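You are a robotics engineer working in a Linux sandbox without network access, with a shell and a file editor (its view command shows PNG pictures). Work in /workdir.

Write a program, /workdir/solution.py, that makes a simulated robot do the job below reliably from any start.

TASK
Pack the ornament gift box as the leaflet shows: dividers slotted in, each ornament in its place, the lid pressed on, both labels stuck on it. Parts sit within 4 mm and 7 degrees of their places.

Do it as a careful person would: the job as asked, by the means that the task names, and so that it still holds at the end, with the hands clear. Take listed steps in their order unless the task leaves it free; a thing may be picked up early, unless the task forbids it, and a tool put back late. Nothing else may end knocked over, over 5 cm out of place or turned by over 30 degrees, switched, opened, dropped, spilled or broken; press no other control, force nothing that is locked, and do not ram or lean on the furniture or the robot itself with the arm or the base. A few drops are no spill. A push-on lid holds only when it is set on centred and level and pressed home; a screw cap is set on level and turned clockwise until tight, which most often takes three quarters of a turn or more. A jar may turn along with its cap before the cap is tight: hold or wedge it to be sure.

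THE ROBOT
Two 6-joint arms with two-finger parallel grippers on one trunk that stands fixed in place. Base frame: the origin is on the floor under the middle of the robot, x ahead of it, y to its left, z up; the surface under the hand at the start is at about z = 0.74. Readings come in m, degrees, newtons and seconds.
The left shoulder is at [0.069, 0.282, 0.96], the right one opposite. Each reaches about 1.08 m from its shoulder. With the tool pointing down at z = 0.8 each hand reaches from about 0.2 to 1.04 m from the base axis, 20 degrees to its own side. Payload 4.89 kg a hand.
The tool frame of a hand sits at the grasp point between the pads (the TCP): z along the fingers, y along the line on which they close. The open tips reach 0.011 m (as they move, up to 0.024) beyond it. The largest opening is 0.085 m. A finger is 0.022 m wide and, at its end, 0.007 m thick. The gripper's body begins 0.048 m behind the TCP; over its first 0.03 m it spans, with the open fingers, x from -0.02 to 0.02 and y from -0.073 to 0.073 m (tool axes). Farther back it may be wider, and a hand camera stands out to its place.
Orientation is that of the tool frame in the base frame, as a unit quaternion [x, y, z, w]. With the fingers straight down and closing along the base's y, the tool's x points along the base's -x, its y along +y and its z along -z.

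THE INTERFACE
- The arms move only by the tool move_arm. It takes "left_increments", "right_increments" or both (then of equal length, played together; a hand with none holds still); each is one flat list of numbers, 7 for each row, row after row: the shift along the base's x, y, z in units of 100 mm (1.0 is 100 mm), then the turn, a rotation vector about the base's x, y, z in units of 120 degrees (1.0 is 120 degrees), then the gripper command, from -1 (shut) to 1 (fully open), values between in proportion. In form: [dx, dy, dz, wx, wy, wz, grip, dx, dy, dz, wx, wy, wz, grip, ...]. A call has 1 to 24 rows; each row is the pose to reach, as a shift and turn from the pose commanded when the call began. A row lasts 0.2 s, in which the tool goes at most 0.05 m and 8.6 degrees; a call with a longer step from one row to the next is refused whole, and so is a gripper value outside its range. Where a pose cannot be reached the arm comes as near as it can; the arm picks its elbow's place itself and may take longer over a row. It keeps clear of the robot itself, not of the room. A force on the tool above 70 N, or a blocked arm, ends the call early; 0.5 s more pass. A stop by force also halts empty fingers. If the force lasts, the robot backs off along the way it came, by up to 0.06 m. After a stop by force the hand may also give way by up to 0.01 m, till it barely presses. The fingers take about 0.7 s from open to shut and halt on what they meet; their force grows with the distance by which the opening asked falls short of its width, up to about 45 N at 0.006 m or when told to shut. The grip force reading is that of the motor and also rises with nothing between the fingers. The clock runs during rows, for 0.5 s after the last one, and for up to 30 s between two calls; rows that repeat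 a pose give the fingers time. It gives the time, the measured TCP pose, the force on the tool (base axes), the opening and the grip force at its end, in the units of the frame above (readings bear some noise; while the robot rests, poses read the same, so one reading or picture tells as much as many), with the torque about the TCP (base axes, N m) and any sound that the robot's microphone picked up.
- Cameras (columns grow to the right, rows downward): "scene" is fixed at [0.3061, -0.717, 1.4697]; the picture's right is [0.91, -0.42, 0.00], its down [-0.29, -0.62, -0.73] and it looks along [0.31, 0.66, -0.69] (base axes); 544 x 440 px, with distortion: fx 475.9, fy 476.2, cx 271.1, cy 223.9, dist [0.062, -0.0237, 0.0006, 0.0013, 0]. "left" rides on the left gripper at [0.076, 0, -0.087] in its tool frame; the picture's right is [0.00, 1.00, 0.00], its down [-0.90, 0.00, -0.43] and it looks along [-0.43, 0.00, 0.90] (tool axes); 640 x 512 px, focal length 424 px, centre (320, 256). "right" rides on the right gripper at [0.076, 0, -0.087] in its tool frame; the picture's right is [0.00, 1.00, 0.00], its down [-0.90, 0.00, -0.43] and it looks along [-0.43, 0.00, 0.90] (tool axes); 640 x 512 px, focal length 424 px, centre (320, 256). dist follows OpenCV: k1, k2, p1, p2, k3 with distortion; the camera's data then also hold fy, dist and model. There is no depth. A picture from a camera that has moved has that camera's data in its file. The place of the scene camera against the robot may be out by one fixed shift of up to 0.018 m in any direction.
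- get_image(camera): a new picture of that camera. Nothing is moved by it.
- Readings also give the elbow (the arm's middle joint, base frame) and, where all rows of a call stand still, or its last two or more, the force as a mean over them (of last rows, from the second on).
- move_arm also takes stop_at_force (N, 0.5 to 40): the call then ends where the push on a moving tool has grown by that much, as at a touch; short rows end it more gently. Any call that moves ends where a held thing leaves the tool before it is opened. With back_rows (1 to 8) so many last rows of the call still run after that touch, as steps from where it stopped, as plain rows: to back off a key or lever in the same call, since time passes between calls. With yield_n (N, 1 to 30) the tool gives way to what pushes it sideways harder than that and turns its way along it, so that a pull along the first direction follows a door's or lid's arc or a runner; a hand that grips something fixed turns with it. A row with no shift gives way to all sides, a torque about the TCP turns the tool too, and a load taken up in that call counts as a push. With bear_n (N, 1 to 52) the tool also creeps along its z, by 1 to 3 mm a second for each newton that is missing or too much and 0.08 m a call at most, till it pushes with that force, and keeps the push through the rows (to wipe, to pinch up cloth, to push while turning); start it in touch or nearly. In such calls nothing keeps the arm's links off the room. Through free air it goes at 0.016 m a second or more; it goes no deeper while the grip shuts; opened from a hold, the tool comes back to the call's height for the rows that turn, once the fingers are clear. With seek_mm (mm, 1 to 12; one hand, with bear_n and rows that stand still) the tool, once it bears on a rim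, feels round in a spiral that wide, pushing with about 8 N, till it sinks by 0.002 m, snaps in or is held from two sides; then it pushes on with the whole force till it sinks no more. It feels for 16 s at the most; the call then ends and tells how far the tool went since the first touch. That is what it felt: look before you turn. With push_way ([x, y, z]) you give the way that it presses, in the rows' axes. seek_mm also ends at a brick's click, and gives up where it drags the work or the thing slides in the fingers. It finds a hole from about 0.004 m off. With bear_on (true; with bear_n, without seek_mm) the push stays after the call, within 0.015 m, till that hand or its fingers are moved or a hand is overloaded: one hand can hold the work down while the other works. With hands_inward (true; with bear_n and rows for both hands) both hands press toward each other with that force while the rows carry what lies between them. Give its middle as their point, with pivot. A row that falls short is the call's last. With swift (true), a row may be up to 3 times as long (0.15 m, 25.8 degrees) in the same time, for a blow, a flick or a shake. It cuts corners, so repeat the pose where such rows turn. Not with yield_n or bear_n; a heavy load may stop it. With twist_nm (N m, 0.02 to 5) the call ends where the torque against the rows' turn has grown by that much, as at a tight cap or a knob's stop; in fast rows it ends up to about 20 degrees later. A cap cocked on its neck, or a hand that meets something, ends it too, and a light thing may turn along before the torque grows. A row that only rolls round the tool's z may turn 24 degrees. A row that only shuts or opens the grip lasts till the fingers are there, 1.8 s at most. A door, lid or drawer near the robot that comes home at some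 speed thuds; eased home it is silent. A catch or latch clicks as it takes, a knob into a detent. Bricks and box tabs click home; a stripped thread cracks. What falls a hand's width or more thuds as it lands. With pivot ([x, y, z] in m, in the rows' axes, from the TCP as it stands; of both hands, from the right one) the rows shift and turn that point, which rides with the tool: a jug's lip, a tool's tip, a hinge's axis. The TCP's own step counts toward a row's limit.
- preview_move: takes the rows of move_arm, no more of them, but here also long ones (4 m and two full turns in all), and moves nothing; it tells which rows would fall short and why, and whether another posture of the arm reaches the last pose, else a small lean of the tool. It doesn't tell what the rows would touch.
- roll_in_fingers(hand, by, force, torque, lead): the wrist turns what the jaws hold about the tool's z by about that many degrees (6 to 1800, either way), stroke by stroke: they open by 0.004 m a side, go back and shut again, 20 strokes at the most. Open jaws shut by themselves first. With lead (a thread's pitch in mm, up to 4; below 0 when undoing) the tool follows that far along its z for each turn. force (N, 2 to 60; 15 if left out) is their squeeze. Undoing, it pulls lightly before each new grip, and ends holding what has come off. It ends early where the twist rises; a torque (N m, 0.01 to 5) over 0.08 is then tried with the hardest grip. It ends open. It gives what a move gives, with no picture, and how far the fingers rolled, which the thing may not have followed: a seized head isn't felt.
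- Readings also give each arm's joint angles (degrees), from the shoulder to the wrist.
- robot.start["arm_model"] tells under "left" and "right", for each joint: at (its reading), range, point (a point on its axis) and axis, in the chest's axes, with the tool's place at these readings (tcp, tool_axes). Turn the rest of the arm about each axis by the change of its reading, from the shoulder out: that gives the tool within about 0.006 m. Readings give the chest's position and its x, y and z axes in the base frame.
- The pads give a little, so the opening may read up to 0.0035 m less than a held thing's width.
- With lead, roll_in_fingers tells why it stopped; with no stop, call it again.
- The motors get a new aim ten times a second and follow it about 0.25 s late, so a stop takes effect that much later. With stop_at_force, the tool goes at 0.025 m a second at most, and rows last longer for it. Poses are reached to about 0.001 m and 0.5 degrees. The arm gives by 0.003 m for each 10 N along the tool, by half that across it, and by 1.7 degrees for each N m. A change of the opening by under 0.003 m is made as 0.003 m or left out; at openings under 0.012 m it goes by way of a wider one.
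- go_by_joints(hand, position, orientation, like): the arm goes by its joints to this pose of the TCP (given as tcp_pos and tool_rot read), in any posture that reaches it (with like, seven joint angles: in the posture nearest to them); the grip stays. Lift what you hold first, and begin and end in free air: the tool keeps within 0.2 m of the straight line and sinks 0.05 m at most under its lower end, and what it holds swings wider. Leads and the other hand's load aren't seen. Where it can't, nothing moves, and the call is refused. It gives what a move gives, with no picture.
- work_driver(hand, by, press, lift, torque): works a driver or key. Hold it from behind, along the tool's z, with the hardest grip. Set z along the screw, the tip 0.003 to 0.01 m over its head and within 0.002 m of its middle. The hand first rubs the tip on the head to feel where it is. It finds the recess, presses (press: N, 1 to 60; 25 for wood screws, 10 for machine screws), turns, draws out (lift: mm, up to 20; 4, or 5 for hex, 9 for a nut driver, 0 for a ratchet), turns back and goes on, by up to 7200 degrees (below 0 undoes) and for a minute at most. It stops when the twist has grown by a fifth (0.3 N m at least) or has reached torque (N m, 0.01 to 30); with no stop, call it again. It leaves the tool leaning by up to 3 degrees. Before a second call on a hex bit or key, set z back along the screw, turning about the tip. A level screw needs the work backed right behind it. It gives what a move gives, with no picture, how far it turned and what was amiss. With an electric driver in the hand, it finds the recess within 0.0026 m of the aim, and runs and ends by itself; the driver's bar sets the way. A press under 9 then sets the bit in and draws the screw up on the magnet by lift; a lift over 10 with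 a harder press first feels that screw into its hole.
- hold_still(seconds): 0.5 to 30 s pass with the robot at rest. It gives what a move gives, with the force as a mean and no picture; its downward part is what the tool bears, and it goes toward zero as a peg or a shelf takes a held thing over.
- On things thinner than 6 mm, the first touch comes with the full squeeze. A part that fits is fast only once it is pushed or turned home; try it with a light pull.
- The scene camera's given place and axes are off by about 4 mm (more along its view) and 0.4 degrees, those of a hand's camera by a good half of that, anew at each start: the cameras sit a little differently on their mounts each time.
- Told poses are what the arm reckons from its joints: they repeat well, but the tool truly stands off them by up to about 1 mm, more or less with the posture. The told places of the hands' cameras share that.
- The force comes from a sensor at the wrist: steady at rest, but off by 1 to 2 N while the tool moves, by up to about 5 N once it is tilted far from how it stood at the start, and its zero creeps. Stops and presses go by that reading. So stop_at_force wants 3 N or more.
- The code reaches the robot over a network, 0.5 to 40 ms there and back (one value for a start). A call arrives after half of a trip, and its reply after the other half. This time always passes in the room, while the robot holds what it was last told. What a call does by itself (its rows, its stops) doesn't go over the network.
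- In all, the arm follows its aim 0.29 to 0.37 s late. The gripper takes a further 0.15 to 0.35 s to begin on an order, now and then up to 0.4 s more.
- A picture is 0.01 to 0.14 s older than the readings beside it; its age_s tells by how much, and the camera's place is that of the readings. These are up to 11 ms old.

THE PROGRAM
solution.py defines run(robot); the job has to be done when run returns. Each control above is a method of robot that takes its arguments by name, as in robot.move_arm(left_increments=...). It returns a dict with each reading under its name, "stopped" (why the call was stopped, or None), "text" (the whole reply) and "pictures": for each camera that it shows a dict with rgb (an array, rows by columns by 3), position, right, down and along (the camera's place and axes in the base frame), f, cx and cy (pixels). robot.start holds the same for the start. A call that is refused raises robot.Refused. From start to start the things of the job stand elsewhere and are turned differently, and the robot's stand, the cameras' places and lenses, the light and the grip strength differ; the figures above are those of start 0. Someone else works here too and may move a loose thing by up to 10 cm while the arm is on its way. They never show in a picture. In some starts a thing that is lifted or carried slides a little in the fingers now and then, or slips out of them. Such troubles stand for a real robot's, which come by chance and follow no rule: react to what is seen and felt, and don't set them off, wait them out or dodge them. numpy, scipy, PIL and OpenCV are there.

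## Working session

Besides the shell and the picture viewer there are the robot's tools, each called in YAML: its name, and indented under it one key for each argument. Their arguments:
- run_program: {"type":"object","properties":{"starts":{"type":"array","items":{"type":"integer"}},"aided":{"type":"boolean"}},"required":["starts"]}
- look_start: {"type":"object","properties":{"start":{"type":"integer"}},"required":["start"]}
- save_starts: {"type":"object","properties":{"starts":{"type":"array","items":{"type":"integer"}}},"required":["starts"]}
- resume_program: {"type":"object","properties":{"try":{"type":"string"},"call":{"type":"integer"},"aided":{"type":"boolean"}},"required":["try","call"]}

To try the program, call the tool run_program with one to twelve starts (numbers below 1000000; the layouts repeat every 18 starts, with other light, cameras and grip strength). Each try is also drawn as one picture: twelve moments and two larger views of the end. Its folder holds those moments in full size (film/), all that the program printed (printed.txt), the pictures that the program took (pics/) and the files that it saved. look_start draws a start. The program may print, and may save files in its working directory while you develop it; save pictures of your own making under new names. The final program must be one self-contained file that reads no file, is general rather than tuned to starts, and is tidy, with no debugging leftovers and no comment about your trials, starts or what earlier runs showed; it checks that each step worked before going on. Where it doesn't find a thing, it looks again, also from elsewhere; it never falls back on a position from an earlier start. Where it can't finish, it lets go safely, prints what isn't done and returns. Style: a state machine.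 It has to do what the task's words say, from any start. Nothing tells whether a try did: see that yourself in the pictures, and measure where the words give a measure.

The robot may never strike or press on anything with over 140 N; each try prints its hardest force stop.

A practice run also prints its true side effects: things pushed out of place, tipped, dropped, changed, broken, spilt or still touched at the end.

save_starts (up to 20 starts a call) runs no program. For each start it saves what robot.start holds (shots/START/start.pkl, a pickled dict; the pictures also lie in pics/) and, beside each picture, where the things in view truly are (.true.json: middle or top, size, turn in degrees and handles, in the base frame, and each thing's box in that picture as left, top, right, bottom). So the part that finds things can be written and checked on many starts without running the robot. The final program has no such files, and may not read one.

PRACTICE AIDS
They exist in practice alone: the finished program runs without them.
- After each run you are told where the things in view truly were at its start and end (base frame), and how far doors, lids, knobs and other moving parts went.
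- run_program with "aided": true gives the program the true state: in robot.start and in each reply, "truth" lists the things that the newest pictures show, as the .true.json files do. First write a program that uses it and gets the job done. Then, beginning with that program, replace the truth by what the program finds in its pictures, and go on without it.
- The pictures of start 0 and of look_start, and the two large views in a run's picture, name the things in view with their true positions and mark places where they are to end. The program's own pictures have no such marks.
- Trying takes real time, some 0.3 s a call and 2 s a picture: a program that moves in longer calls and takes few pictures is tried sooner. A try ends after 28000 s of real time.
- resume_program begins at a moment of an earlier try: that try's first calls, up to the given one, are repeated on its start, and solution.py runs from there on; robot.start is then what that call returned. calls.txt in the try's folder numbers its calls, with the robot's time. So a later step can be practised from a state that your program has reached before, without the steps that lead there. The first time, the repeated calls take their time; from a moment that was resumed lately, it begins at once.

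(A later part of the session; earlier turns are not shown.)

```bash
cd /workdir && cat src/50_steps.py src/70_run.py; cat harness.py
```

```text
# ------------------------------------------------------------------ the steps of the job

class State(Enum):
    FIND = "find"           # measure the part from close by
    SEARCH = "search"       # look over the whole table again
    PICK = "pick"
    MAKE_ROOM = "make_room"  # drag it to where the fingers can get round it
    TURN_UP = "turn_up"     # roll it until the right side is up
    SET_ASIDE = "set_aside"  # put it down where it can be taken in a better way
    HAND_OVER = "hand_over"
    PLACE = "place"
    CHECK = "check"
    CORRECT = "correct"
    RECOVER = "recover"
    WAIT = "wait"           # for an earlier step, which has to be done again
    DONE = "done"


@dataclass
class Move:
    """How a part is to be taken and held; with `aside`, it goes there instead of to its place."""
    arm: Arm
    pick: Pose
    opening: float
    hold: Hold
    aside: Frame = None
    turn: float = 0.0       # of a part that fits both ways round


class Step:
    """One step of the leaflet. Each state is a method that returns the next state."""
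    vital = True            # the later steps make no sense without it

    def __init__(self, bench, name):
        self.bench, self.name = bench, name
        self.move = None
        self.over = False
        self.flaw = None    # what is amiss with it although it is over
        self.visits = Counter()

    def search(self):
        self.bench.survey()
        for view in self.bench.views:
            self.bench.note(view)
        return State.FIND

    def recover(self):
        arm = self.bench.arm
        if arm.pose.pos[2] < CRUISE - 0.03:
            arm.retreat(arm.pose.backed(0.05))
        if arm.load is not None and arm.holds:
            return State.PLACE
        arm.load = None
        return State.CHECK

    def judge(self, distance, angle):
        """Notes it if the part is too far from its place, in millimetres or degrees."""
        if distance > 4 or abs(angle) > 7:
            self.flaw = f"it seems to be {distance:.0f} mm and {abs(angle):.0f} degrees off its place"

    def let_go(self):
        for arm in self.bench.arms.values():
            if arm.load is not None and arm.holds:
                self.put_down(arm)

    def put_down(self, arm):
        """Puts what an arm holds on a bare part of the table."""
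        bench = self.bench
        hold = Hold.of(Frame(arm.pose.pos, 0.0), arm.pose)
        blocks = np.vstack([bench.room(arm), bench.clutter()[1:]])
        for spot, yaw in itertools.product(bench.free_spots(), sorted(span(180, 30), key=abs)):
            low = hold.pose(arm, Frame(spot + 0.026 * UP, yaw))
            if bench.is_free(arm, [low], arm.opening + 0.01, blocks) and self.can_go(arm, low.at_height(CRUISE)):
                bench.travel(arm, low.at_height(CRUISE))
                arm.touch(low, 4)
                arm.grip(arm.opening + 0.01)
                arm.go(arm.pose.backed(0.05), step=0.012)
                return
        raise Trouble("there is no room to put it down")

    def grasp_gap(self, arm, pick, opening, width, blocks):
        """How freely a hand can come down to a pick and close there."""
        return min(clearance(blocks, arm.spheres(pose, fingers)) for pose, fingers in (
            (pick, opening), (pick, width), (pick.backed(0.02), opening), (pick.backed(0.05), OPEN)))

    def can_go(self, arm, *goals):
        """Whether an arm can go to these poses one after the other."""
        path = [arm.pose]
        for goal in goals:
            way = self.bench.route(arm, goal, self.bench.room(arm), path[-1])
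            if way is None:
                return False
            path += way
        return True

    def hover(self):
        """Takes the open hand to just over the pick, and a picture from there."""
        self.bench.travel(self.move.arm, self.move.pick.backed(0.05), opening=OPEN, rest=2)
        return self.move.arm.look()

    def come_down(self):
        """Goes on from `hover` to the pick."""
        arm, pick = self.move.arm, self.move.pick
        arm.grip(self.move.opening)
        arm.go(pick.backed(0.035), rest=0)
        if arm.touch(pick, 6) and length(arm.pose.pos - pick.pos) > 0.0045:
            raise Trouble("the fingers met something on the way down")

    def take(self, squeeze, widths, points, radius):
        """Grips the part, which has spheres of that radius round its points."""
        arm = self.move.arm
        arm.squeeze(squeeze, self.move.pick)
        if not arm.holds and squeeze - 0.003 > widths[0]:
            arm.squeeze(squeeze - 0.0032, self.move.pick)
        if not (arm.holds and widths[0] < arm.opening < widths[1]):
            found = arm.opening
            arm.grip(self.move.opening)
            raise Trouble(f"the fingers closed to {found / MM:.1f} mm")
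        arm.load = self.move.hold.load(points, radius)

    def lift(self):
        arm, pick = self.move.arm, self.move.pick
        arm.go(pick.backed(0.06 if arm.joints(pick.backed(0.06)) else 0.05), step=0.012, rest=0)

    def show_tray(self, pose, **options):
        """Carries the part to a pose over the tray and measures the tray from there."""
        arm = self.move.arm
        self.bench.travel(arm, pose, rest=2, **options)
        if not arm.holds:
            raise Trouble("it has slipped out of the fingers")
        view = arm.look()
        if not self.bench.track_tray(view):
            arm.go(pose.shifted(-0.05 * heading(pose.yaw)), rest=2)
            behind = arm.look()
            arm.go(pose)
            if not self.bench.track_tray(view, behind):
                self.bench.refind_tray(arm)
                raise Trouble("the tray was not where it had been")
        return view

    def roomy_shifts(self, body, spine, blocks, reach):
        """Level shifts of a body of points that leave more room round some point of its spine; the best first."""
        blocks = blocks[blocks[:, 2] + blocks[:, 14] + blocks[:, 15] > body[:, 2].min() + 0.003]
        body = np.c_[body, np.zeros(len(body))]

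        def room(shift):
            return min(0.055, max(clearance(blocks, np.r_[point + shift, 0.0][None]) for point in spine))

        least, shifts = min(clearance(blocks, body), 0.0) - 0.0015, []
        for way in bearing(spine[-1] - spine[0]) + np.arange(0, 360, 15):
            for distance in np.arange(0.004, reach, 0.004):
                shift = distance * heading(way)
                if clearance(blocks, body + np.r_[shift, 0.0]) < least:
                    break
                shifts.append((room(shift) - 0.1 * distance, shift))
        return [shift for gain, shift in sorted(shifts, key=lambda s: -s[0]) if gain > room(0.0)]

    def drag(self, point, yaw, stroke, hold_tray, but=None):
        """Sets the shut finger tips down at a point, on a thing or behind it, and draws them sideways so that it
        slides or rolls along. False if the arms cannot do it."""
        bench = self.bench
        for lean, arm, twist in itertools.product((0, 20), bench.nearer_first(point), (0, 180)):
            blocks = np.vstack([bench.room(arm), bench.clutter(but)[1:]])
            start = arm.unwound(tips_at(point, yaw + twist, lean * heading(arm.outward(point))))
            path = [start.raised(0.003).shifted(share * stroke) for share in np.linspace(0, 1, 8)]
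            if not (bench.is_free(arm, path + [path[0].raised(0.02)], 0.0, blocks)
                    and self.can_go(arm, start.raised(0.025))):
                continue
            holding = hold_tray and self.holding_tray(arm, [path[0], path[-1], path[-1].raised(0.05)])
            if holding is None:
                continue
            bench.travel(arm, start.raised(0.025), opening=0.0, rest=3)
            arm.touch(start.raised(-0.006), 3, step=0.002)
            if holding:
                bench.travel(arm.partner, holding.raised(0.01), arm.pose, opening=0.0, rest=3)
                self.press(arm.partner)
            arm.wipe(stroke, 4)
            if holding:
                arm.partner.follow(holding.raised(0.05), step=0.01)
            bench.arm = arm
            return True
        return False

    def draw_tray_from(self, point):
        """Slides the tray a little away from a point beside it. False if there is no room for that."""
        bench, tray = self.bench, self.bench.tray
        inward = np.clip(tray.local(point), (-0.11, -0.08, 0), (0.11, 0.08, 0)) - flat(tray.local(point))
        body = tray.place(corners(span(0.112, 0.014), span(0.082, 0.0137), (-0.035,)))
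        blocks = np.vstack([bench.clutter(but=tray)[1:], bench.leaflet_block()])
        for distance, way in itertools.product((0.035, 0.018), (0, 30, -30, 55, -55)):
            stroke = distance * heading(tray.yaw + bearing(inward) + way)
            if clearance(blocks, np.c_[body + stroke, np.zeros(len(body))]) > 0.006:
                for cell in tray.place(corners((0.0,), (-0.04, 0.04), (FLOOR - RIM,))):
                    if self.drag(cell - stroke / 2, tray.yaw + 90, stroke, False):
                        bench.tray = replace(tray, pos=tray.pos + stroke)
                        return True
        return False

    def holding_tray(self, arm, poses):
        """A pose in which the other hand has its finger tips on the tray's rim, clear of an arm at these poses."""
        bench, other = self.bench, arm.partner
        blocks = np.vstack([bench.room(other, pose) for pose in poses] + [bench.clutter()])
        rim = np.vstack([corners((-0.1105, 0.1105), (-0.04, 0.04), (0.0,)),
                         corners((-0.085, 0.0, 0.085), (-0.0805, 0.0805), (0.0,))])
        points = sorted(bench.tray.place(rim), key=lambda point: length(point - other.park.pos))
        for lean, point, yaw in itertools.product((0, 20), points, span(135, 45)):
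            inward = heading(bearing(poses[0].pos - point))
            pose = other.unwound(tips_at(point, other.outward(point) + yaw, lean * inward))
            if (bench.is_free(other, [pose.raised(0.01), pose.raised(0.05)], 0.0, blocks)
                    and bench.route(other, pose.raised(0.01), blocks, other.park)):
                return pose
        return None

    def press(self, arm):
        """Leans the finger tips on what is under them, with some 15 N."""
        if not arm.touch(arm.pose.raised(-0.02), 8, step=0.002):
            raise Trouble("the fingers met nothing to press on")
        arm.follow(arm.pose.raised(-0.0065), step=0.0015, rest=4)

    def feel_top(self, arm, point, yaw, force):
        """Presses on a point with shut fingers: how much higher than expected it was found."""
        pose = arm.unwound(tips_at(point, yaw))
        self.bench.travel(arm, pose.raised(0.025), opening=0.0, rest=3)
        met = arm.touch(pose.raised(-0.009), force)
        height = arm.actual.pos[2] - pose.pos[2] if met else -np.inf
        arm.go(pose.raised(0.025), rest=0)
        return height


class Survey(Step):
    """Finds what stands on the table, and each hand camera's error on its mount."""

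    def __init__(self, bench):
        super().__init__(bench, "looking over the table")

    def find(self):
        bench = self.bench
        earlier = bench.views if self.visits[State.FIND] % 2 == 0 else []
        bench.survey()
        views = earlier + bench.views
        tray_score, tray = find_tray(views)
        leaflet_score, leaflet = find_leaflet(views)
        dispenser_score, dispenser = find_dispenser(views)
        rack_score, rack = find_rack(views, RACK, tray) if tray else (0.0, None)
        if tray_score < 0.19 or min(leaflet_score, dispenser_score, rack_score) < 0.11:
            return State.FIND
        bench.tray, bench.leaflet, bench.dispenser, bench.rack = tray, leaflet, dispenser, rack
        bench.left_wall = find_left_wall(views)
        for view in bench.views:
            bench.note(view)
        return State.CHECK

    def check(self):
        bench = self.bench
        for arm in bench.arms.values():
            views = []
            for side, height in ((-80, 0.19), (-80, 0.06), (80, 0.06), (80, 0.19)):
                yaw = arm.outward(bench.tray.pos) + side
                bench.travel(arm, Pose(bench.tray.pos + height * UP - 0.03 * heading(yaw), yaw), opening=OPEN, rest=2)
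                views.append(arm.look())
            shares, frames = zip(*(fit_at_any_depth(view, TRAY_FINE, bench.tray) for view in views))
            mount, frame, error = calibrate(views, TRAY_FINE, frames)
            if min(shares) < max(0.4, 0.6 - 0.05 * self.visits[State.CHECK]) or error > 0.5 or length(mount[:3]) > 15:
                bench.refind_tray(arm)
                return State.CHECK
            arm.mount, bench.tray = mount, frame
        Lid(bench).measure()
        return State.DONE

    def recover(self):
        return State.FIND


# ------------------------------------------------------------------ the state machine

# How often one step may come to a state before it is given up; 10 for the other states.
PATIENCE = {State.SEARCH: 3, State.MAKE_ROOM: 6, State.TURN_UP: 6, State.SET_ASIDE: 6, State.RECOVER: 5}


def agenda(bench):
    """The steps in the leaflet's order."""
    ornaments = [("pine cone", "cone", 83.7, 24.8, 0), ("yarn ball", "yarn", 84, -24.8, 0),
                 ("gold bauble", "gold", 84.3, -61.3, 0), ("red bauble", "red", 84.3, 61.3, 0),
                 ("cinnamon bundle", "cinnamon", 0, 60.4, 0), ("berry sprig", "sprig", 0, 21.7, 0)]
    long = Divider(bench, "the long divider", RACK[0], 0.0)
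    second = Divider(bench, "the second short divider", RACK[2], -0.0573, long)
    packing = [Ornament(bench, f"the {which} {name}", kind, sign * x, sign * y, yaw + 90 - 90 * sign)
               for name, kind, x, y, yaw in ornaments for which, sign in (("first", 1), ("second", -1))]
    return [Survey(bench),
            long,
            Divider(bench, "the first short divider", RACK[1], 0.0573, long, second),
            second,
            *packing,
            *(Straighten(bench, step) for step in packing if step.kind in BAUBLES),
            Lid(bench),
            Label(bench, "the price label", 0),
            Label(bench, "the caution label", 1)]


def carry_out(step):
    """Runs a step from state to state, until it is done, has to wait or is given up. False if it is given up."""
    state, reason = State.FIND, "it was not found"
    while state not in (State.DONE, State.WAIT):
        step.visits[state] += 1
        if step.visits[state] > PATIENCE.get(state, 10):
            step.over, step.flaw = True, reason
            return False
        try:
            state = getattr(step, state.value)()
        except (Trouble, ValueError) as trouble:        # the latter from a fit to a picture that shows too little
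            reason, state = str(trouble), State.RECOVER
            print(f"{step.name}: {reason}")
    step.over = state is State.DONE
    return True


def run(robot):
    bench = Bench(robot)
    steps = agenda(bench)
    while step := next((step for step in steps if not step.over), None):
        if not carry_out(step):
            with suppress(Trouble):
                step.let_go()
            if step.vital:
                break
    for arm in (bench.arm, bench.arm.partner):
        with suppress(Trouble):
            if arm.pose.pos[2] < arm.park.pos[2] - 0.05:
                bench.travel(arm, arm.park, arm.partner.pose)
    undone = [f"{step.name} ({step.flaw or 'not begun'})" for step in steps if step.flaw or not step.over]
    print("Not done: " + "; ".join(undone) if undone else "The box is packed.")
# development wrapper: logs states, compares with truth when aided
import sys; sys.path.insert(0,'/workdir')
import core, pickle, time, traceback, os, json
from core import *
np.set_printoptions(precision=1,suppress=True,linewidth=200)
KIND={'red bauble':'red','gold bauble':'gold','red yarn ball':'yarn','gilded pine cone':'cone','berry sprig':'sprig','cinnamon bundle':'cinnamon'}
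class Spy:
    def __init__(s,robot): s._r=robot; s.n=0; s.pics=0; s.truth=None; s.t=0; s.log=open('moves.txt','w')
    def __getattr__(s,k):
        v=getattr(s._r,k)
        if k in('move_arm','get_image','preview_move','hold_still'):
            def f(**kw):
                r=v(**kw); s.n+=1
                if k=='get_image': s.truth=r.get('truth'); s.pics+=1
                if k=='preview_move' and 'every row is in reach' not in r['text']: print('      preview',s.n,r['text'][:330].replace('\n',' '))
                if k=='move_arm':
                    s.t=r['time']
                    h='left' if 'left_increments' in kw else 'right'
                    if r['stopped'] and 'as much as was asked' not in r['stopped']: print('      !',s.n,r['stopped'][:90],'w %.1f'%(r[h+'_gripper_width']*1000))
                    print(s.n,h[0],'t%.0f'%s.t,np.array(r[h+'_tcp_pos'])*1000,'F',np.array(r[h+'_ft_force']),'T',np.array(r[h+'_wrist_torque'])*1000,'w %.1f'%(r[h+'_gripper_width']*1000),'rows',len(kw[h+'_increments'])//7,'stop',kw.get('stop_at_force'),(r['stopped'] or '')[:60],file=s.log,flush=True)
                    if r.get('heard'): print('      heard',s.n,r['heard'])
                return r
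            return f
        return v
def tframe(x):
    k=KIND.get(x['name']); c=np.array(x['centre'],float)
    return Frame(c,x['yaw']-(90 if k in('cone','sprig') else 0))
def ttray(spy,b):
    t=[x for x in spy.truth or [] if 'kraft tray' in x['name']]
    return t and Frame(at_height(t[0]['centre'],RIM),b.tray.yaw+wrap(t[0]['yaw']-b.tray.yaw,180))
def run(robot,first=0,restore=None,hook=None,last=99,lost=None,drop=False,droplid=None,film=False,only=None,dropo=(),downy=None,at=(0,1.1),rolled=None,astray=()):
    spy=Spy(robot); S={}; real=sys.stdout; sys.stdout=open('log.txt','w',buffering=1)
    look=Arm.look
    def look2(a):
        v=look(a); v.call=spy.n; S['v']=v
        pickle.dump(dict(rgb=v.rgb.astype(np.uint8),f=v.f,cx=v.centre[0],cy=v.centre[1],position=v.told_pos,right=v.told_axes[:,0],down=v.told_axes[:,1],along=v.told_axes[:,2],opening=a.opening,mount=a.mount,grey=a.grey,truth=spy.truth,pose=(a.actual.pos,a.actual.yaw,a.actual.lean),tray=S['b'].tray and (S['b'].tray.pos,S['b'].tray.yaw),tag=S.get('tag')),open('v%04d.pkl'%spy.n,'wb'))
        return v
    Arm.look=look2
    play=Arm._play
    def play2(a,poses,opening,**kw):
        if film and S.get('tag',('',''))[1]=='place' and 'label' in S['tag'][0] and a.pose.pos[2]<.83 and a.partner.pose.pos[2]<.86:
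            r=play(a,poses,opening,**kw); (a if bool(length(a.pose.lean)) and not a is S['b'].arm else a.partner).look(); return r
        return play(a,poses,opening,**kw)
    Arm._play=play2
    judge=Step.judge
    def judge2(st,d,a): st.seen=(d,a); judge(st,d,a)
    Step.judge=judge2
    ag=core.agenda
    def agenda2(b):
        S['b']=b; steps=ag(b)
        if restore:
            d=pickle.load(open(restore,'rb')); spy.n=d.pop('n')
            for n,(m,g,ask,p) in d.pop('arms').items(): a=b.arms[n]; a.mount,a.grey,a.asked=m,g,ask; a.pose=pose_from(*a._measured(),p)
            b.arm=b.arms[d.pop('arm')]; b.racked=[r for r in RACK if r in d['racked']]; d.pop('racked'); b.__dict__.update(d)
        if restore: b.slotted=[(s.half,s.place_in_tray) for s in steps[1:min(first,4)]]
        if lost: b.racked=list(RACK[first:]); steps[first].frame=Frame(np.array([*lost,TABLE]),0.); steps[first].left_at=steps[first].frame.pos
        if downy: WAYS['gold'].down_y=WAYS['red'].down_y=downy
        for i,(dx,dy) in (rolled or {}).items():
            st=steps[i]
            def sd(turned=0.,st=st,f=st.set_down,dx=dx,dy=dy):
                g=f(turned); return g if S['tag'][1] not in('pick','place') else replace(g,pos=g.pos+dx*MM*g.axes[:,0]+dy*MM*np.sign(st.place_in_tray[1])*heading(b.tray.yaw+90))
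            def pk(st=st,f=st.pick,dx=dx):
                t=core.CAP_TILT; core.CAP_TILT=t+3.27*dx
                try: return f()
                finally: core.CAP_TILT=t
            st.set_down,st.pick=sd,pk
        for i in astray:
            def cr(*a,st=steps[i],f=steps[i].choose_remedy):
                r=f(*a)
                if r is None and not hasattr(st,'forced'): st.forced=1; return st.roll_back
                return r
            steps[i].choose_remedy=cr
        for i in dropo:
            def lift(st=steps[i],f=steps[i].lift,i=i):
                rng=np.random.default_rng(int(abs(b.tray.pos[0])*1e6)+i); u=rng.uniform(*at)
                if hasattr(st,'dropped'): return f()
                st.dropped=1; arm=st.move.arm
                if u<.3: arm.go(st.move.pick.backed(.015+.15*u),step=.012,rest=0)
                else:
                    f(); goal=st.move.hold.pose(arm,st.set_down(st.move.turn) if i>3 else b.in_tray(st.place_in_tray).moved((0,0,st.move.turn))).at_height(CRUISE-.02)
                    b.travel(arm,arm.pose.at_height(CRUISE).toward(goal,min(1,(u-.3)/.7)),rest=0)
                l,ask=arm.load,arm.asked; arm.grip(arm.opening+.012); arm.retreat(arm.pose.backed(.03)); arm.grip(ask); arm.load=l
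                raise Trouble('test drop %.2f'%u)
            steps[i].lift=lift
        if drop:
            for st in steps[1:4]:
                def place(st=st,f=st.place):
                    if hasattr(st,'dropped'): return f()
                    st.dropped=1; arm=st.move.arm; rng=np.random.default_rng(int(abs(b.tray.pos[0])*1e6)+len(b.racked))
                    goal=st.move.hold.pose(arm,b.in_tray(st.place_in_tray).moved((0,0,st.move.turn))).at_height(CRUISE-.02)
                    b.travel(arm,arm.pose.at_height(CRUISE).toward(goal,rng.uniform(.1,1)),rest=0); l=arm.load; arm.grip(.03); arm.grip(0.); arm.load=l
                    raise Trouble('test drop')
                st.place=place
        if droplid:
            def place(st=steps[20],f=steps[20].place):
                if hasattr(st,'dropped'): return f()
                st.dropped=1; arm=st.move.arm; rng=np.random.default_rng(int(abs(b.tray.pos[0])*1e6))
                goal=st.move.hold.pose(arm,st.goal(st.move.turn,.07)).at_height(CRUISE)
                b.travel(arm,arm.pose.at_height(CRUISE).toward(goal,rng.uniform(*droplid)),rest=0); l=arm.load; arm.grip(.06); arm.grip(.031); arm.load=l
                raise Trouble('test drop')
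            steps[20].place=place
        for i,st in enumerate(steps):
            st.i=i
            for name in [s.value for s in State if hasattr(st,s.value)]:
                def wrapd(st=st,name=name,f=getattr(st,name)):
                    S['tag']=(st.name,name); print('--',st.name,name,file=spy.log); n0=spy.n; t0=time.process_time()
                    if name=='find' and not hasattr(st,'begun'):
                        st.begun=1; print('#%d %s  @%d t=%.0f'%(st.i,st.name,spy.n,spy.t))
                        d={k:v for k,v in b.__dict__.items() if k not in('arms','arm')}; d['n']=spy.n; d['arm']=b.arm.name; d['arms']={n:(a.mount,a.grey,a.asked,a.pose.yaw) for n,a in b.arms.items()}
                        if st.i: pickle.dump({**d,'views':[slim(v) for v in b.views]},open('state%02d.pkl'%st.i,'wb'))
                    try: r=f()
                    finally: pass
                    o=''
                    m=st.move
                    if name=='correct' and getattr(st,'remedy',None): o+=' '+st.remedy.__name__
                    if name=='pick' and m: o+=' %s lean %.0f yaw %.0f open %.0f w %.1f %s'%(m.arm.name,length(m.pick.lean),m.pick.yaw,m.opening*1000,m.arm.opening*1000,'ASIDE' if m.aside else '')
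                    if name=='find' and isinstance(st,Divider) and st.slot not in b.racked and st.frame:
                        c=st.frame.place((0,0,-.018)); xs=[x for x in spy.truth or [] if x['name'].endswith(' divider')]
                        o+=' LOOSE p%.0f r%.0f z%.0f'%(st.frame.pitch,st.frame.roll,(c[2]-TABLE)*1000)
                        if xs: x=min(xs,key=lambda x:length(c-x['centre'])); o+=' e%.1f t%d'%(length(c-x['centre'])*1000,x['tilt'])
                    if name=='find' and isinstance(st,Lid) and b.lid: o+=' lid %s y%.0f p%.1f r%.1f'%(b.lid.pos*1000,b.lid.yaw,b.lid.pitch,b.lid.roll)
                    if name=='find' and isinstance(st,Ornament) and st.thing and hasattr(st,'dropped'):
                        xs=[x for x in spy.truth or [] if KIND.get(x['name'])==st.kind]
                        if xs: x=min(xs,key=lambda x:length(st.thing.frame.pos-x['centre'])); o+=' DROPPED at %s e%.1f t%d'%(b.tray.local(x['centre'])*1000,length(st.thing.frame.pos-x['centre'])*1000,x['tilt'])
                    if name=='check' and getattr(st,'lying',None): o+=' err %s'%np.array(st.error(st.lying))
                    if st.i==0 and name=='check': o+=' %s %s lid %s'%(b.arms['left'].mount,b.arms['right'].mount,b.lid)
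                    if name=='check' and hasattr(st,'seen'): o+=' seen %.1f %.1f'%st.seen
                    if name=='check' and isinstance(st,Straighten):
                        import judge as J
                        g=b.in_tray(st.bauble.place_in_tray); tr=[x for x in spy.truth if 'tray' in x['name'] or length(flat(g.pos-x['centre']))<.012]
                        try: o+=' TRUE %s'%np.array(J.errors(tr,b.tray.yaw)[0][1:])
                        except Exception: pass
                        if st.bauble.lying: o+=' back %s'%(st.way_back()@g.axes*1000)
                        if r is State.CORRECT: o+=' ROLL'
                    if name=='check' and isinstance(st,Label):
                        lid=[x for x in spy.truth or [] if 'lid' in x['name']]; lab=[x for x in spy.truth or [] if ('price','caution')[st.index] in x['name']]
                        if lid and lab:
                            g=st.goal(st.index,b.label_turn); L=Frame(np.array(lid[0]['centre'],float),g.yaw+wrap(lid[0]['yaw']-g.yaw,180))
                            o+=' LAB %s'%np.r_[(L.local(lab[0]['centre'])[:2]-st.PLACES[st.index])*1000,wrap(lab[0]['yaw']-L.yaw,180)]
                    T=b.tray and ttray(spy,b)
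                    if T and name in('check','place'):
                        o+=' trayerr %s'%np.r_[T.local(b.tray.pos)[:2]*1000,b.tray.yaw-T.yaw]
                        if isinstance(st,Ornament) and name=='check':
                            g=b.in_tray(st.place_in_tray); G=Frame(T.place((*st.place_in_tray[:2],0)),T.yaw+st.place_in_tray[3]); sg=np.array([1,np.sign(st.place_in_tray[1])])
                            xs=[x for x in spy.truth if KIND.get(x['name'])==st.kind and length(flat(G.local(x['centre'])))<.03]
                            for x in xs: o+=' TRUE %s tilt %s'%(np.r_[((x['centre']-G.pos)@spin(T.yaw))[:2]*1000*sg,0 if st.kind in BALLS else wrap(tframe(x).yaw-G.yaw,180 if st.kind=='cinnamon' else 360)],x['tilt'])
                    if hook: o+=hook(st,name,r,spy,S) or ''
                    print('   %s>%s @%d cpu %.0f%s'%(name,r.value,spy.n,time.process_time()-t0,o))
                    return r
                setattr(st,name,wrapd)
        return [steps[i] for i in only] if only else steps[first:last+1]
    core.agenda=agenda2
    try: core.run(spy)
    except Exception: traceback.print_exc(file=sys.stdout)
    finally: core.agenda=ag; Step.judge=judge; Arm.look=look; Arm._play=play
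    print('calls',spy.n,'pics',spy.pics,'t',spy.t); sys.stdout=real; L=open('log.txt').read().splitlines(); print('\n'.join(L[-2:])[-400:])
def slim(v):
    import copy; w=copy.copy(v); w.__dict__.pop('colours',None); w.rgb=v.rgb.astype(np.uint8); return w
```

```bash
cd /workdir && cat src/10_geometry.py src/20_view.py src/30_arm.py; cat viz.py; ls runs/108_start123 | head -20; ls runs/108_start123 | wc -l
```

```text
"""Packs the ornament gift box: dividers, ornaments, lid and labels, in the leaflet's order.

Everything is found with the hand cameras, by fitting the known shapes of the parts to their pictures.
Each step of the leaflet is a small state machine (find, pick, place, check, and states that put things
right), which `carry_out` runs. Lengths are in metres and angles in degrees unless it says otherwise.
"""
import itertools
from collections import Counter
from contextlib import suppress
from copy import copy
from dataclasses import dataclass, replace
from enum import Enum
from functools import cached_property, lru_cache

import cv2
import numpy as np
from scipy.ndimage import map_coordinates
from scipy.optimize import least_squares
from scipy.spatial.transform import Rotation

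MM = 0.001
UP = np.array([0.0, 0.0, 1.0])
TABLE = 0.74
FLOOR = TABLE + 0.004                       # inside of the tray
RIM = TABLE + 0.044
DOWNWARD = np.diag([-1.0, 1.0, -1.0])       # tool axes at yaw 0
CAMERA_AT = np.array([0.076, 0.0, -0.087])  # in tool axes
CAMERA_ALONG = np.array([-0.431, 0.0, 0.902])


# ------------------------------------------------------------------ geometry

def turn(vector):
    """Rotation matrix of a rotation vector in degrees."""
    return Rotation.from_rotvec(vector, degrees=True).as_matrix()


def spin(yaw):
    return turn([0.0, 0.0, yaw])


def heading(yaw):
    return np.array([np.cos(np.radians(yaw)), np.sin(np.radians(yaw)), 0.0])


def bearing(vector):
    return float(np.degrees(np.arctan2(vector[1], vector[0])))


def wrap(angle, period=360.0):
    return (angle + period / 2) % period - period / 2


def length(vector):
    return float(np.linalg.norm(vector))


def flat(vector):
    return np.array([vector[0], vector[1], 0.0])


def at_height(point, z):
    return np.array([point[0], point[1], z])


@dataclass
class Frame:
    """Where a thing is: its origin and its turn about the vertical. If it is not level,
    `pitch` lowers its +x end and `roll` turns it about its x."""
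    pos: np.ndarray
    yaw: float
    pitch: float = 0.0
    roll: float = 0.0

    @cached_property
    def axes(self):
        return Rotation.from_euler("ZYX", [self.yaw, self.pitch, self.roll], degrees=True).as_matrix()

    def place(self, local):
        return self.pos + np.asarray(local, float) @ self.axes.T

    def local(self, point):
        return (np.asarray(point) - self.pos) @ self.axes

    def moved(self, change):
        """Changed by (dx, dy, dyaw[, dz, dpitch, droll]), in millimetres and degrees."""
        dx, dy, dyaw, dz, dpitch, droll = np.r_[change, np.zeros(6 - len(change))]
        return Frame(self.pos + MM * np.array([dx, dy, dz]), self.yaw + dyaw, self.pitch + dpitch, self.roll + droll)


def frame_from(pos, axes):
    return Frame(np.array(pos, float), *Rotation.from_matrix(axes).as_euler("ZYX", degrees=True))


def tip_reach(opening):
    """How far the finger tips stand out beyond the TCP."""
    return float(np.interp(opening, [0.0, 0.02, 0.035, 0.05, 0.065, 0.085],
                           [0.024, 0.0238, 0.0227, 0.0207, 0.0176, 0.011]))


def corners(xs, ys, zs):
    return np.array(list(itertools.product(xs, ys, zs)), float)


# ------------------------------------------------------------------ pictures

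class View:
    """A picture of a hand camera, with that camera's place."""

    def __init__(self, picture, opening, mount, grey=None):
        self.grey = grey
        self.rgb = picture["rgb"].astype(np.float32)
        self.f = picture["f"]
        self.centre = np.array([picture["cx"], picture["cy"]])
        self.told_pos = np.array(picture["position"], float)
        axes = np.column_stack([picture["right"], picture["down"], picture["along"]])
        self.told_axes = Rotation.from_matrix(axes).as_matrix()
        self.remount(mount)
        self.clear = self._beside_fingers(opening)
        self.hidden_below = np.zeros((1, 1))        # heights, for each pixel or for all
        self.smooth = cv2.GaussianBlur(self.rgb, (0, 0), 0.7)

    def remount(self, mount):
        """Applies the camera's error on its mount: shift (mm) and turn (degrees)."""
        self.pos = self.told_pos + self.told_axes @ mount[:3] * MM
        self.axes = self.told_axes @ turn(mount[3:])

    def _beside_fingers(self, opening):
        tool_to_camera = np.array([[0.0, 1.0, 0.0], [-0.902, 0.0, -0.431], CAMERA_ALONG])
        tip, half = tip_reach(opening), opening / 2
        pad = corners((-0.011, 0.011), (half, half + 0.013), (tip - 0.04, tip))
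        links = np.vstack([corners((-0.014, 0.014), (half, half + 0.03), (tip - 0.04,)),
                           corners((-0.02, 0.02), (0.02, 0.07), (-0.07,))])
        hidden = np.zeros(self.rgb.shape[:2], np.uint8)
        for part, side in itertools.product((pad, links), (1, -1)):
            seen = (part * [1, side, 1] - CAMERA_AT) @ tool_to_camera.T
            pixels = self.centre + self.f * seen[:, :2] / seen[:, 2:]
            cv2.fillConvexPoly(hidden, cv2.convexHull(pixels.astype(np.int32)), 1)
        hidden = cv2.dilate(hidden, np.ones((25, 25), np.uint8))
        hidden[:3], hidden[-3:], hidden[:, :3], hidden[:, -3:] = 1, 1, 1, 1
        return hidden == 0

    def project(self, points):
        seen = (np.asarray(points) - self.pos) @ self.axes
        return self.centre + self.f * seen[..., :2] / np.maximum(seen[..., 2:], 1e-3)

    def rays(self, pixels):
        offsets = (np.asarray(pixels, float) - self.centre) / self.f
        rays = np.concatenate([offsets, np.ones_like(offsets[..., :1])], -1) @ self.axes.T
        return rays / np.linalg.norm(rays, axis=-1, keepdims=True)

    def on_level(self, pixels, z):
        rays = self.rays(pixels)
        return self.pos + rays * (z - self.pos[2]) / np.minimum(rays[..., 2:], -1e-3)

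    def lookup(self, image, pixels):
        """Values of the nearest pixels; outside the picture, those of its border."""
        columns = np.clip(np.rint(pixels[..., 0]), 0, image.shape[1] - 1).astype(int)
        rows = np.clip(np.rint(pixels[..., 1]), 0, image.shape[0] - 1).astype(int)
        return image[rows, columns]

    def sees(self, points):
        pixels = self.project(points)
        return self.lookup(self.clear, pixels) & (np.asarray(points)[..., 2] > self.lookup(self.hidden_below, pixels))

    def sample(self, image, pixels):
        """Values between the pixels."""
        count = pixels.size // 2
        grid = np.zeros((count // 1024 + 1, 1024, 2), np.float32)
        grid.reshape(-1, 2)[:count] = pixels.reshape(-1, 2)
        values = cv2.remap(image, grid, None, cv2.INTER_LINEAR, borderMode=cv2.BORDER_REPLICATE)
        return values.reshape(-1, *image.shape[2:])[:count].reshape(pixels.shape[:-1] + image.shape[2:])

    def scale(self, point):
        """Pixels to a metre at a point."""
        return self.f / ((point - self.pos) @ self.axes[:, 2])

    @cached_property
    def colours(self):
        """Masks of the colours that stand out from both the grey table and kraft card."""
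        logs = np.log(self.smooth + 4) - self.grey
        warm, blue = logs[..., 0] - logs[..., 1], logs[..., 2] - logs[..., 1]
        redness, light = warm + 0.8 * blue, logs.max(-1)
        glare = (self.smooth[..., :2].min(-1) > 249) & (self.smooth[..., 2] < 248)
        return {"red": redness > 0.55,
                "brown": (redness > 0.11) & (redness <= 0.55) & (blue < -0.1),
                "gold": (redness < -0.15) & (warm > 0.06),
                "green": (redness < -0.13) & (warm <= 0.06) & (light < -0.25),
                "lime": (redness < -0.13) & (warm <= 0.06) & (light > 0.1) | glare,
                "kraft": (np.abs(redness) < 0.11) & (blue < -0.14),
                "silver": (np.abs(warm) < 0.13) & (np.abs(blue) < 0.2)}


def share_on(views, masks, points):
    """The share of these points that the views see on their masks."""
    hits = [view.lookup(mask, view.project(points[view.sees(points)])) for view, mask in zip(views, masks)]
    return np.concatenate(hits + [[0]]).mean()


def table_grey(views):
    """The logarithm of the bare table's colour, as one camera sees it."""
    spots = corners(np.arange(0.35, 0.95, 0.005), np.arange(-0.5, 0.55, 0.005), (TABLE,))
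    logs = np.vstack([np.log(v.lookup(v.smooth, v.project(spots[v.sees(spots)])) + 4) for v in views])
    coolness = logs[:, 2] - logs[:, 0]
    return np.median(logs[np.abs(coolness - np.percentile(coolness, 85)) < 0.08], 0)

# ------------------------------------------------------------------ arms

class Trouble(Exception):
    """A step did not go as planned."""


@dataclass
class Pose:
    """A tool pose. At `yaw` the hand camera looks that way and the fingers close across it;
    `lean` tips the fingers toward a level direction by its length in degrees."""
    pos: np.ndarray
    yaw: float
    lean: tuple = (0.0, 0.0, 0.0)

    @cached_property
    def axes(self):
        return turn([self.lean[1], -self.lean[0], 0.0]) @ spin(self.yaw) @ DOWNWARD

    def shifted(self, shift):
        return replace(self, pos=self.pos + shift)

    def raised(self, height):
        return self.shifted(height * UP)

    def at_height(self, z):
        return replace(self, pos=at_height(self.pos, z))

    def backed(self, distance):
        return self.shifted(-distance * self.axes[:, 2])

    def toward(self, other, share):
        return Pose(self.pos + share * (other.pos - self.pos), self.yaw + share * (other.yaw - self.yaw),
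                    np.add(self.lean, share * np.subtract(other.lean, self.lean)))


def pose_from(pos, axes, yaw_near):
    tilt = np.degrees(np.arccos(np.clip(-axes[2, 2], -1, 1)))
    lean = flat(axes[:, 2]) * tilt / (length(axes[:2, 2]) + 1e-9)
    upright = turn([-lean[1], lean[0], 0.0]) @ axes
    return Pose(np.array(pos, float), yaw_near + wrap(bearing(-upright[:, 0]) - yaw_near), lean)


def aimed(target, yaw, distance, lean=(0.0, 0.0, 0.0)):
    """The pose from which the hand camera looks straight at a target."""
    pose = Pose(np.zeros(3), yaw, lean)
    return pose.shifted(target - pose.axes @ (CAMERA_AT + distance * CAMERA_ALONG))


def tips_at(point, yaw, lean=(0.0, 0.0, 0.0), opening=0.0):
    """The pose that has the middle between the finger tips at a point."""
    return Pose(np.array(point, float), yaw, lean).backed(tip_reach(opening))


def steps_between(start, end, step, angle):
    """Poses from after `start` to `end`, no farther apart than that step and angle."""
    change = np.degrees(Rotation.from_matrix(end.axes @ start.axes.T).magnitude())
    count = int(max(length(end.pos - start.pos) / step, max(change, abs(end.yaw - start.yaw)) / angle)) + 1
    return [start.toward(end, (k + 1) / count) for k in range(count)]


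@lru_cache(maxsize=None)
def hand_spheres(opening):
    """The hand as rows of x, y, z and radius in tool axes, a safety margin included."""
    tip, half = tip_reach(opening), opening / 2
    section = [(0, 0), (6.5, 0), (6.5, 6), (13, 8), (13, 16), (0, 12), (13, 26), (13, 36), (24, 44)]
    finger = [(x, half + y * MM, tip - z * MM, 0.002) for x in span(0.011, 0.0055) for y, z in section]
    knuckle = [(x, y, z, 0.012) for x in (-0.011, 0.011) for y, z in (
        (half + 0.02, -0.026), (0.038 + 0.3 * opening, -0.045), (0.053 + 0.13 * opening, -0.064), (0.015, -0.055))]
    side = np.array(finger + knuckle)
    return np.vstack([side, side * [1, -1, 1, 1], (0, 0, -0.1, 0.048), (0, 0, -0.14, 0.048), (0, 0, -0.19, 0.05),
                      (0.082, 0, -0.1, 0.034), (0.05, 0, -0.12, 0.03), (-0.035, 0, -0.098, 0.032)])


class Arm:
    """One arm with its gripper and camera."""
    UPPER, FORE, SIDE_STEP, WRIST, HAND = 0.425, 0.392, 0.134, 0.1, 0.242

    def __init__(self, robot, name):
        self.robot, self.name = robot, name
        self.side = 1.0 if name == "left" else -1.0
        self.base = np.array([0.06, 0.42 * self.side, 0.96])
        self.reading = robot.start
        self.partner = None
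        self.mount = np.zeros(6)
        self.grey = None
        self.asked = 0.085
        self.load = None        # while it carries something: spheres round that, in tool axes
        self.park = Pose(np.array([0.4, 0.35 if name == "left" else -0.46, 1.08]), 0.0)
        self.pose = pose_from(*self._measured(), 0.0)

    def _measured(self):
        quaternion = self.reading[self.name + "_tool_rot"]
        return np.array(self.reading[self.name + "_tcp_pos"]), Rotation.from_quat(quaternion).as_matrix()

    @property
    def opening(self):
        return self.reading[self.name + "_gripper_width"]

    @property
    def force(self):
        return np.array(self.reading[self.name + "_ft_force"])

    @property
    def actual(self):
        return pose_from(*self._measured(), self.pose.yaw)

    @property
    def holds(self):
        """Whether something keeps the fingers apart."""
        return self.opening > self.asked + 0.0009

    def outward(self, point):
        """The direction from the arm's base to a point."""
        return bearing(np.asarray(point) - self.base)

    def unwound(self, pose):
        """The same pose, its yaw counted as the wrist has to turn to it."""
        return replace(pose, yaw=self.outward(pose.pos) + wrap(pose.yaw - self.outward(pose.pos)))

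    def joints(self, pose):
        """Elbow, forearm's end and the two wrist joints at a pose; None if it is out of range."""
        axes = pose.axes
        hand_root = pose.pos - self.HAND * axes[:, 2]
        radius = length(flat(hand_root - self.base))
        if radius < 0.25:
            return None
        ahead = heading(self.outward(hand_root) + self.side * np.degrees(np.arcsin(self.SIDE_STEP / radius)))
        left = np.cross(UP, ahead)
        link = np.cross(axes[:, 2], left)
        if length(link) < 0.3:
            return None
        link /= length(link)
        roll = np.degrees(np.arctan2(np.cross(axes[:, 0], link) @ axes[:, 2], -link @ axes[:, 0]))
        wrist = hand_root - self.WRIST * link
        forearm_end = wrist + self.side * self.SIDE_STEP * left
        reach = forearm_end - self.base
        distance = length(reach)
        if not 0.17 < distance < self.UPPER + self.FORE - 0.005 or abs(roll) > 170:
            return None
        bend = np.arccos((self.UPPER ** 2 + distance ** 2 - self.FORE ** 2) / (2 * self.UPPER * distance))
        rise = np.arctan2(reach[2], reach @ ahead) + bend
        elbow = self.base + self.UPPER * (np.cos(rise) * ahead + np.sin(rise) * UP)
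        return elbow, forearm_end, wrist, hand_root

    def spheres(self, pose, opening):
        """Forearm, hand and load at a pose, as rows of centre and radius; None if out of range."""
        joints = self.joints(pose)
        if joints is None:
            return None
        elbow, forearm_end, wrist, hand_root = joints
        links = np.vstack([np.linspace(elbow, forearm_end, 5), wrist, hand_root])
        hand = hand_spheres(round(opening, 3))
        hand = hand if self.load is None else np.vstack([hand, self.load])
        return np.vstack([np.c_[links, np.full(len(links), 0.07)],
                          np.c_[pose.pos + hand[:, :3] @ pose.axes.T, hand[:, 3]]])

    def _rows(self, poses, opening):
        rows = []
        for pose in poses:
            change = Rotation.from_matrix(pose.axes @ self.pose.axes.T).as_rotvec(degrees=True)
            rows += [*(pose.pos - self.pose.pos) / 0.1, *change / 120, np.clip(opening / 0.0425 - 1, -1, 1)]
        return {self.name + "_increments": [float(value) for value in rows]}

    def _play(self, poses, opening, **options):
        """One call with a row for each pose. Returns why it stopped early, or None."""
        try:
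            self.reading = self.partner.reading = self.robot.move_arm(**self._rows(poses, opening), **options)
        except self.robot.Refused as refusal:
            raise Trouble(f"a move of the {self.name} arm was refused") from refusal
        start, stopped = self.pose, self.reading["stopped"]
        self.pose, self.asked = poses[-1], opening
        if stopped:
            self.partner.pose, self.pose = self.partner.actual, self.actual
        if stopped and "on the row's line" in stopped:
            self.pose = min(steps_between(start, poses[-1], 0.0002, 5), key=self.distance)
        return stopped

    def distance(self, pose):
        return length(pose.pos - self.reading[self.name + "_tcp_pos"])

    def reaches(self, *poses):
        """Whether the robot says that it can go through these poses."""
        path = [self.pose, *poses]
        rows = [row for a, b in zip(path, path[1:]) for row in steps_between(a, b, 0.4, 60)]
        try:
            return "every row is in reach" in self.robot.preview_move(**self._rows(rows, self.asked))["text"]
        except self.robot.Refused:
            return False

    def follow(self, *poses, step=0.045, opening=None, rest=1, **options):
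        """Goes through the poses in straight lines. Returns why it stopped early, or None."""
        path = [self.pose, *poses]
        rows = [row for a, b in zip(path, path[1:]) for row in steps_between(a, b, step, 7.5)] + path[-1:] * rest
        while rows:
            part, rows = rows[:22], rows[22:]
            stopped = self._play(part, self.asked if opening is None else opening, **options)
            if stopped and "left the tool" in stopped and (self.load is None or self.holds):
                nearest = min(range(len(part)), key=lambda k: length(part[k].pos - self.pose.pos)
                              + 0.002 * abs(part[k].yaw - self.pose.yaw))
                rows = steps_between(self.pose, part[nearest], step, 7.5) + part[nearest + 1:] + rows
            elif stopped:
                return stopped
        return None

    def go(self, *poses, **options):
        """As `follow`, where nothing should be in the way."""
        stopped = self.follow(*poses, **options)
        if not stopped and self.distance(self.pose) > 0.002:
            stopped = self.follow(self.pose)
        if not stopped and self.distance(self.pose) > 0.002:
            self.pose = self.actual
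            stopped = self.follow(poses[-1], step=0.01)
        if stopped:
            raise Trouble(f"the {self.name} arm {stopped.split(';')[0]}")
        if self.distance(self.pose) > 0.004:
            self.pose = self.actual
            raise Trouble(f"the {self.name} arm fell short")

    def retreat(self, pose, step=0.015):
        """Goes toward a pose for as far as that is in range, whatever it meets."""
        self.follow(*itertools.takewhile(self.joints, steps_between(self.pose, pose, step, 7.5)), step=step)

    def touch(self, pose, force, step=0.004):
        """Goes slowly to a pose; True if it met something with that force on the way."""
        stopped = self.follow(pose, step=step, rest=0, stop_at_force=force)
        if stopped and "force" not in stopped:
            raise Trouble(f"the {self.name} arm {stopped.split(';')[0]}")
        return bool(stopped)

    def wipe(self, stroke, force):
        """Goes sideways by a stroke, pressing down with that force, and lifts off."""
        self.follow(self.pose.shifted(stroke), step=max(0.002, length(stroke) / 20), bear_n=force, push_way=[0, 0, -1])
        self.follow(self.pose.raised(0.05), step=0.012, rest=2)
        self.pose = self.actual

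    def grip(self, opening):
        """Sets the fingers; opening them ends the carrying of a load."""
        if opening > self.asked:
            self.load = None
        self._play([self.pose] * 2, opening)

    def squeeze(self, opening, pose):
        """Closes the fingers on something at a pose and waits until they have come to rest."""
        for _ in range(6):
            before = self.opening
            if not self._play(steps_between(self.pose, pose, 0.004, 5)[:20] + [pose], opening) \
                    and abs(self.opening - before) < 0.0004:
                return

    def look(self):
        picture = self.robot.get_image(camera=self.name)["pictures"][self.name]
        return View(picture, self.opening, self.mount, self.grey)


@dataclass
class Hold:
    """How a thing sits in the fingers: the tool's pose in the thing's own frame."""
    tool: Pose

    @staticmethod
    def of(frame, pose):
        return Hold(pose_from(frame.local(pose.pos), frame.axes.T @ pose.axes, pose.yaw - frame.yaw))

    def pose(self, arm, frame):
        """The tool's pose with the thing at a frame."""
        return arm.unwound(pose_from(frame.place(self.tool.pos), frame.axes @ self.tool.axes, 0.0))

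    def frame(self, pose):
        """Where the thing is, with the tool at a pose."""
        axes = pose.axes @ self.tool.axes.T
        return frame_from(pose.pos - axes @ self.tool.pos, axes)

    def load(self, points, radius):
        """Spheres round these points of the thing, in tool axes."""
        return np.c_[(np.asarray(points) - self.tool.pos) @ self.tool.axes, np.full(len(points), radius)]
from core import *
from geo import lp,gam
def overlay(v,O,f,measure=None,sc=1.5):
    measure=measure or measure_edges
    m=measure(v,O,f); e=misfit(v,O,f,m)
    im=np.clip(cv2.resize(gam(v.rgb[:,:,::-1],0.7)*(0.6+0.4*v.clear[...,None]),None,fx=sc,fy=sc,interpolation=cv2.INTER_CUBIC),0,255).astype(np.uint8)
    px,_,_,seen=O.in_view(v,f.pos,f.axes)
    for p in px[seen]: cv2.circle(im,tuple(((p+.5)*sc-.5).round().astype(int)),1,(255,0,0),-1)
    for p,x in zip(m[1],e): cv2.circle(im,tuple(((p+.5)*sc-.5).round().astype(int)),1,(0,255,0) if abs(x)<.8 else (0,0,255),-1)
    return im
def sheet(ims,n,f='tmp/a.png'):
    ims=list(ims)
    while len(ims)%n: ims.append(ims[0]*0)
    cv2.imwrite(f,np.vstack([np.hstack(ims[i:i+n]) for i in range(0,len(ims),n)]))
import pickle,glob
np.set_printoptions(precision=3,suppress=True,linewidth=200)
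def lv(run,n):
    d=pickle.load(open(glob.glob(f'/workdir/runs/{run:03d}_*')[0]+f'/v{n:04d}.pkl','rb')) if isinstance(run,int) else pickle.load(open(f'{run}/v{n:04d}.pkl','rb'))
    v=View(d,d['opening'],d['mount'],d['grey']); v.d=d; v.truth=d['truth']; v.pose=Pose(*d['pose']); v.tray=d['tray'] and Frame(*d['tray']); return v
def ttray(v):
    t=[x for x in v.truth or [] if 'kraft tray' in x['name']]
    return t and Frame(at_height(t[0]['centre'],RIM),v.tray.yaw+wrap(t[0]['yaw']-v.tray.yaw,180))
def plain(v,sc=1.0): return np.clip(cv2.resize(gam(v.rgb[:,:,::-1],0.7),None,fx=sc,fy=sc,interpolation=cv2.INTER_CUBIC),0,255).astype(np.uint8)
def dots(im,v,pts,col=(0,255,0),sc=1.0,r=1):
    for p in v.project(np.atleast_2d(pts)): cv2.circle(im,tuple(((p+.5)*sc-.5).round().astype(int)),r,col,-1)
    return im
calls.txt
film.png
log.txt
moves.txt
printed.txt
solution.py
state01.pkl
state02.pkl
state03.pkl
state04.pkl
state05.pkl
state06.pkl
state07.pkl
state08.pkl
state09.pkl
state10.pkl
state11.pkl
state16.pkl
state17.pkl
state18.pkl
188
```

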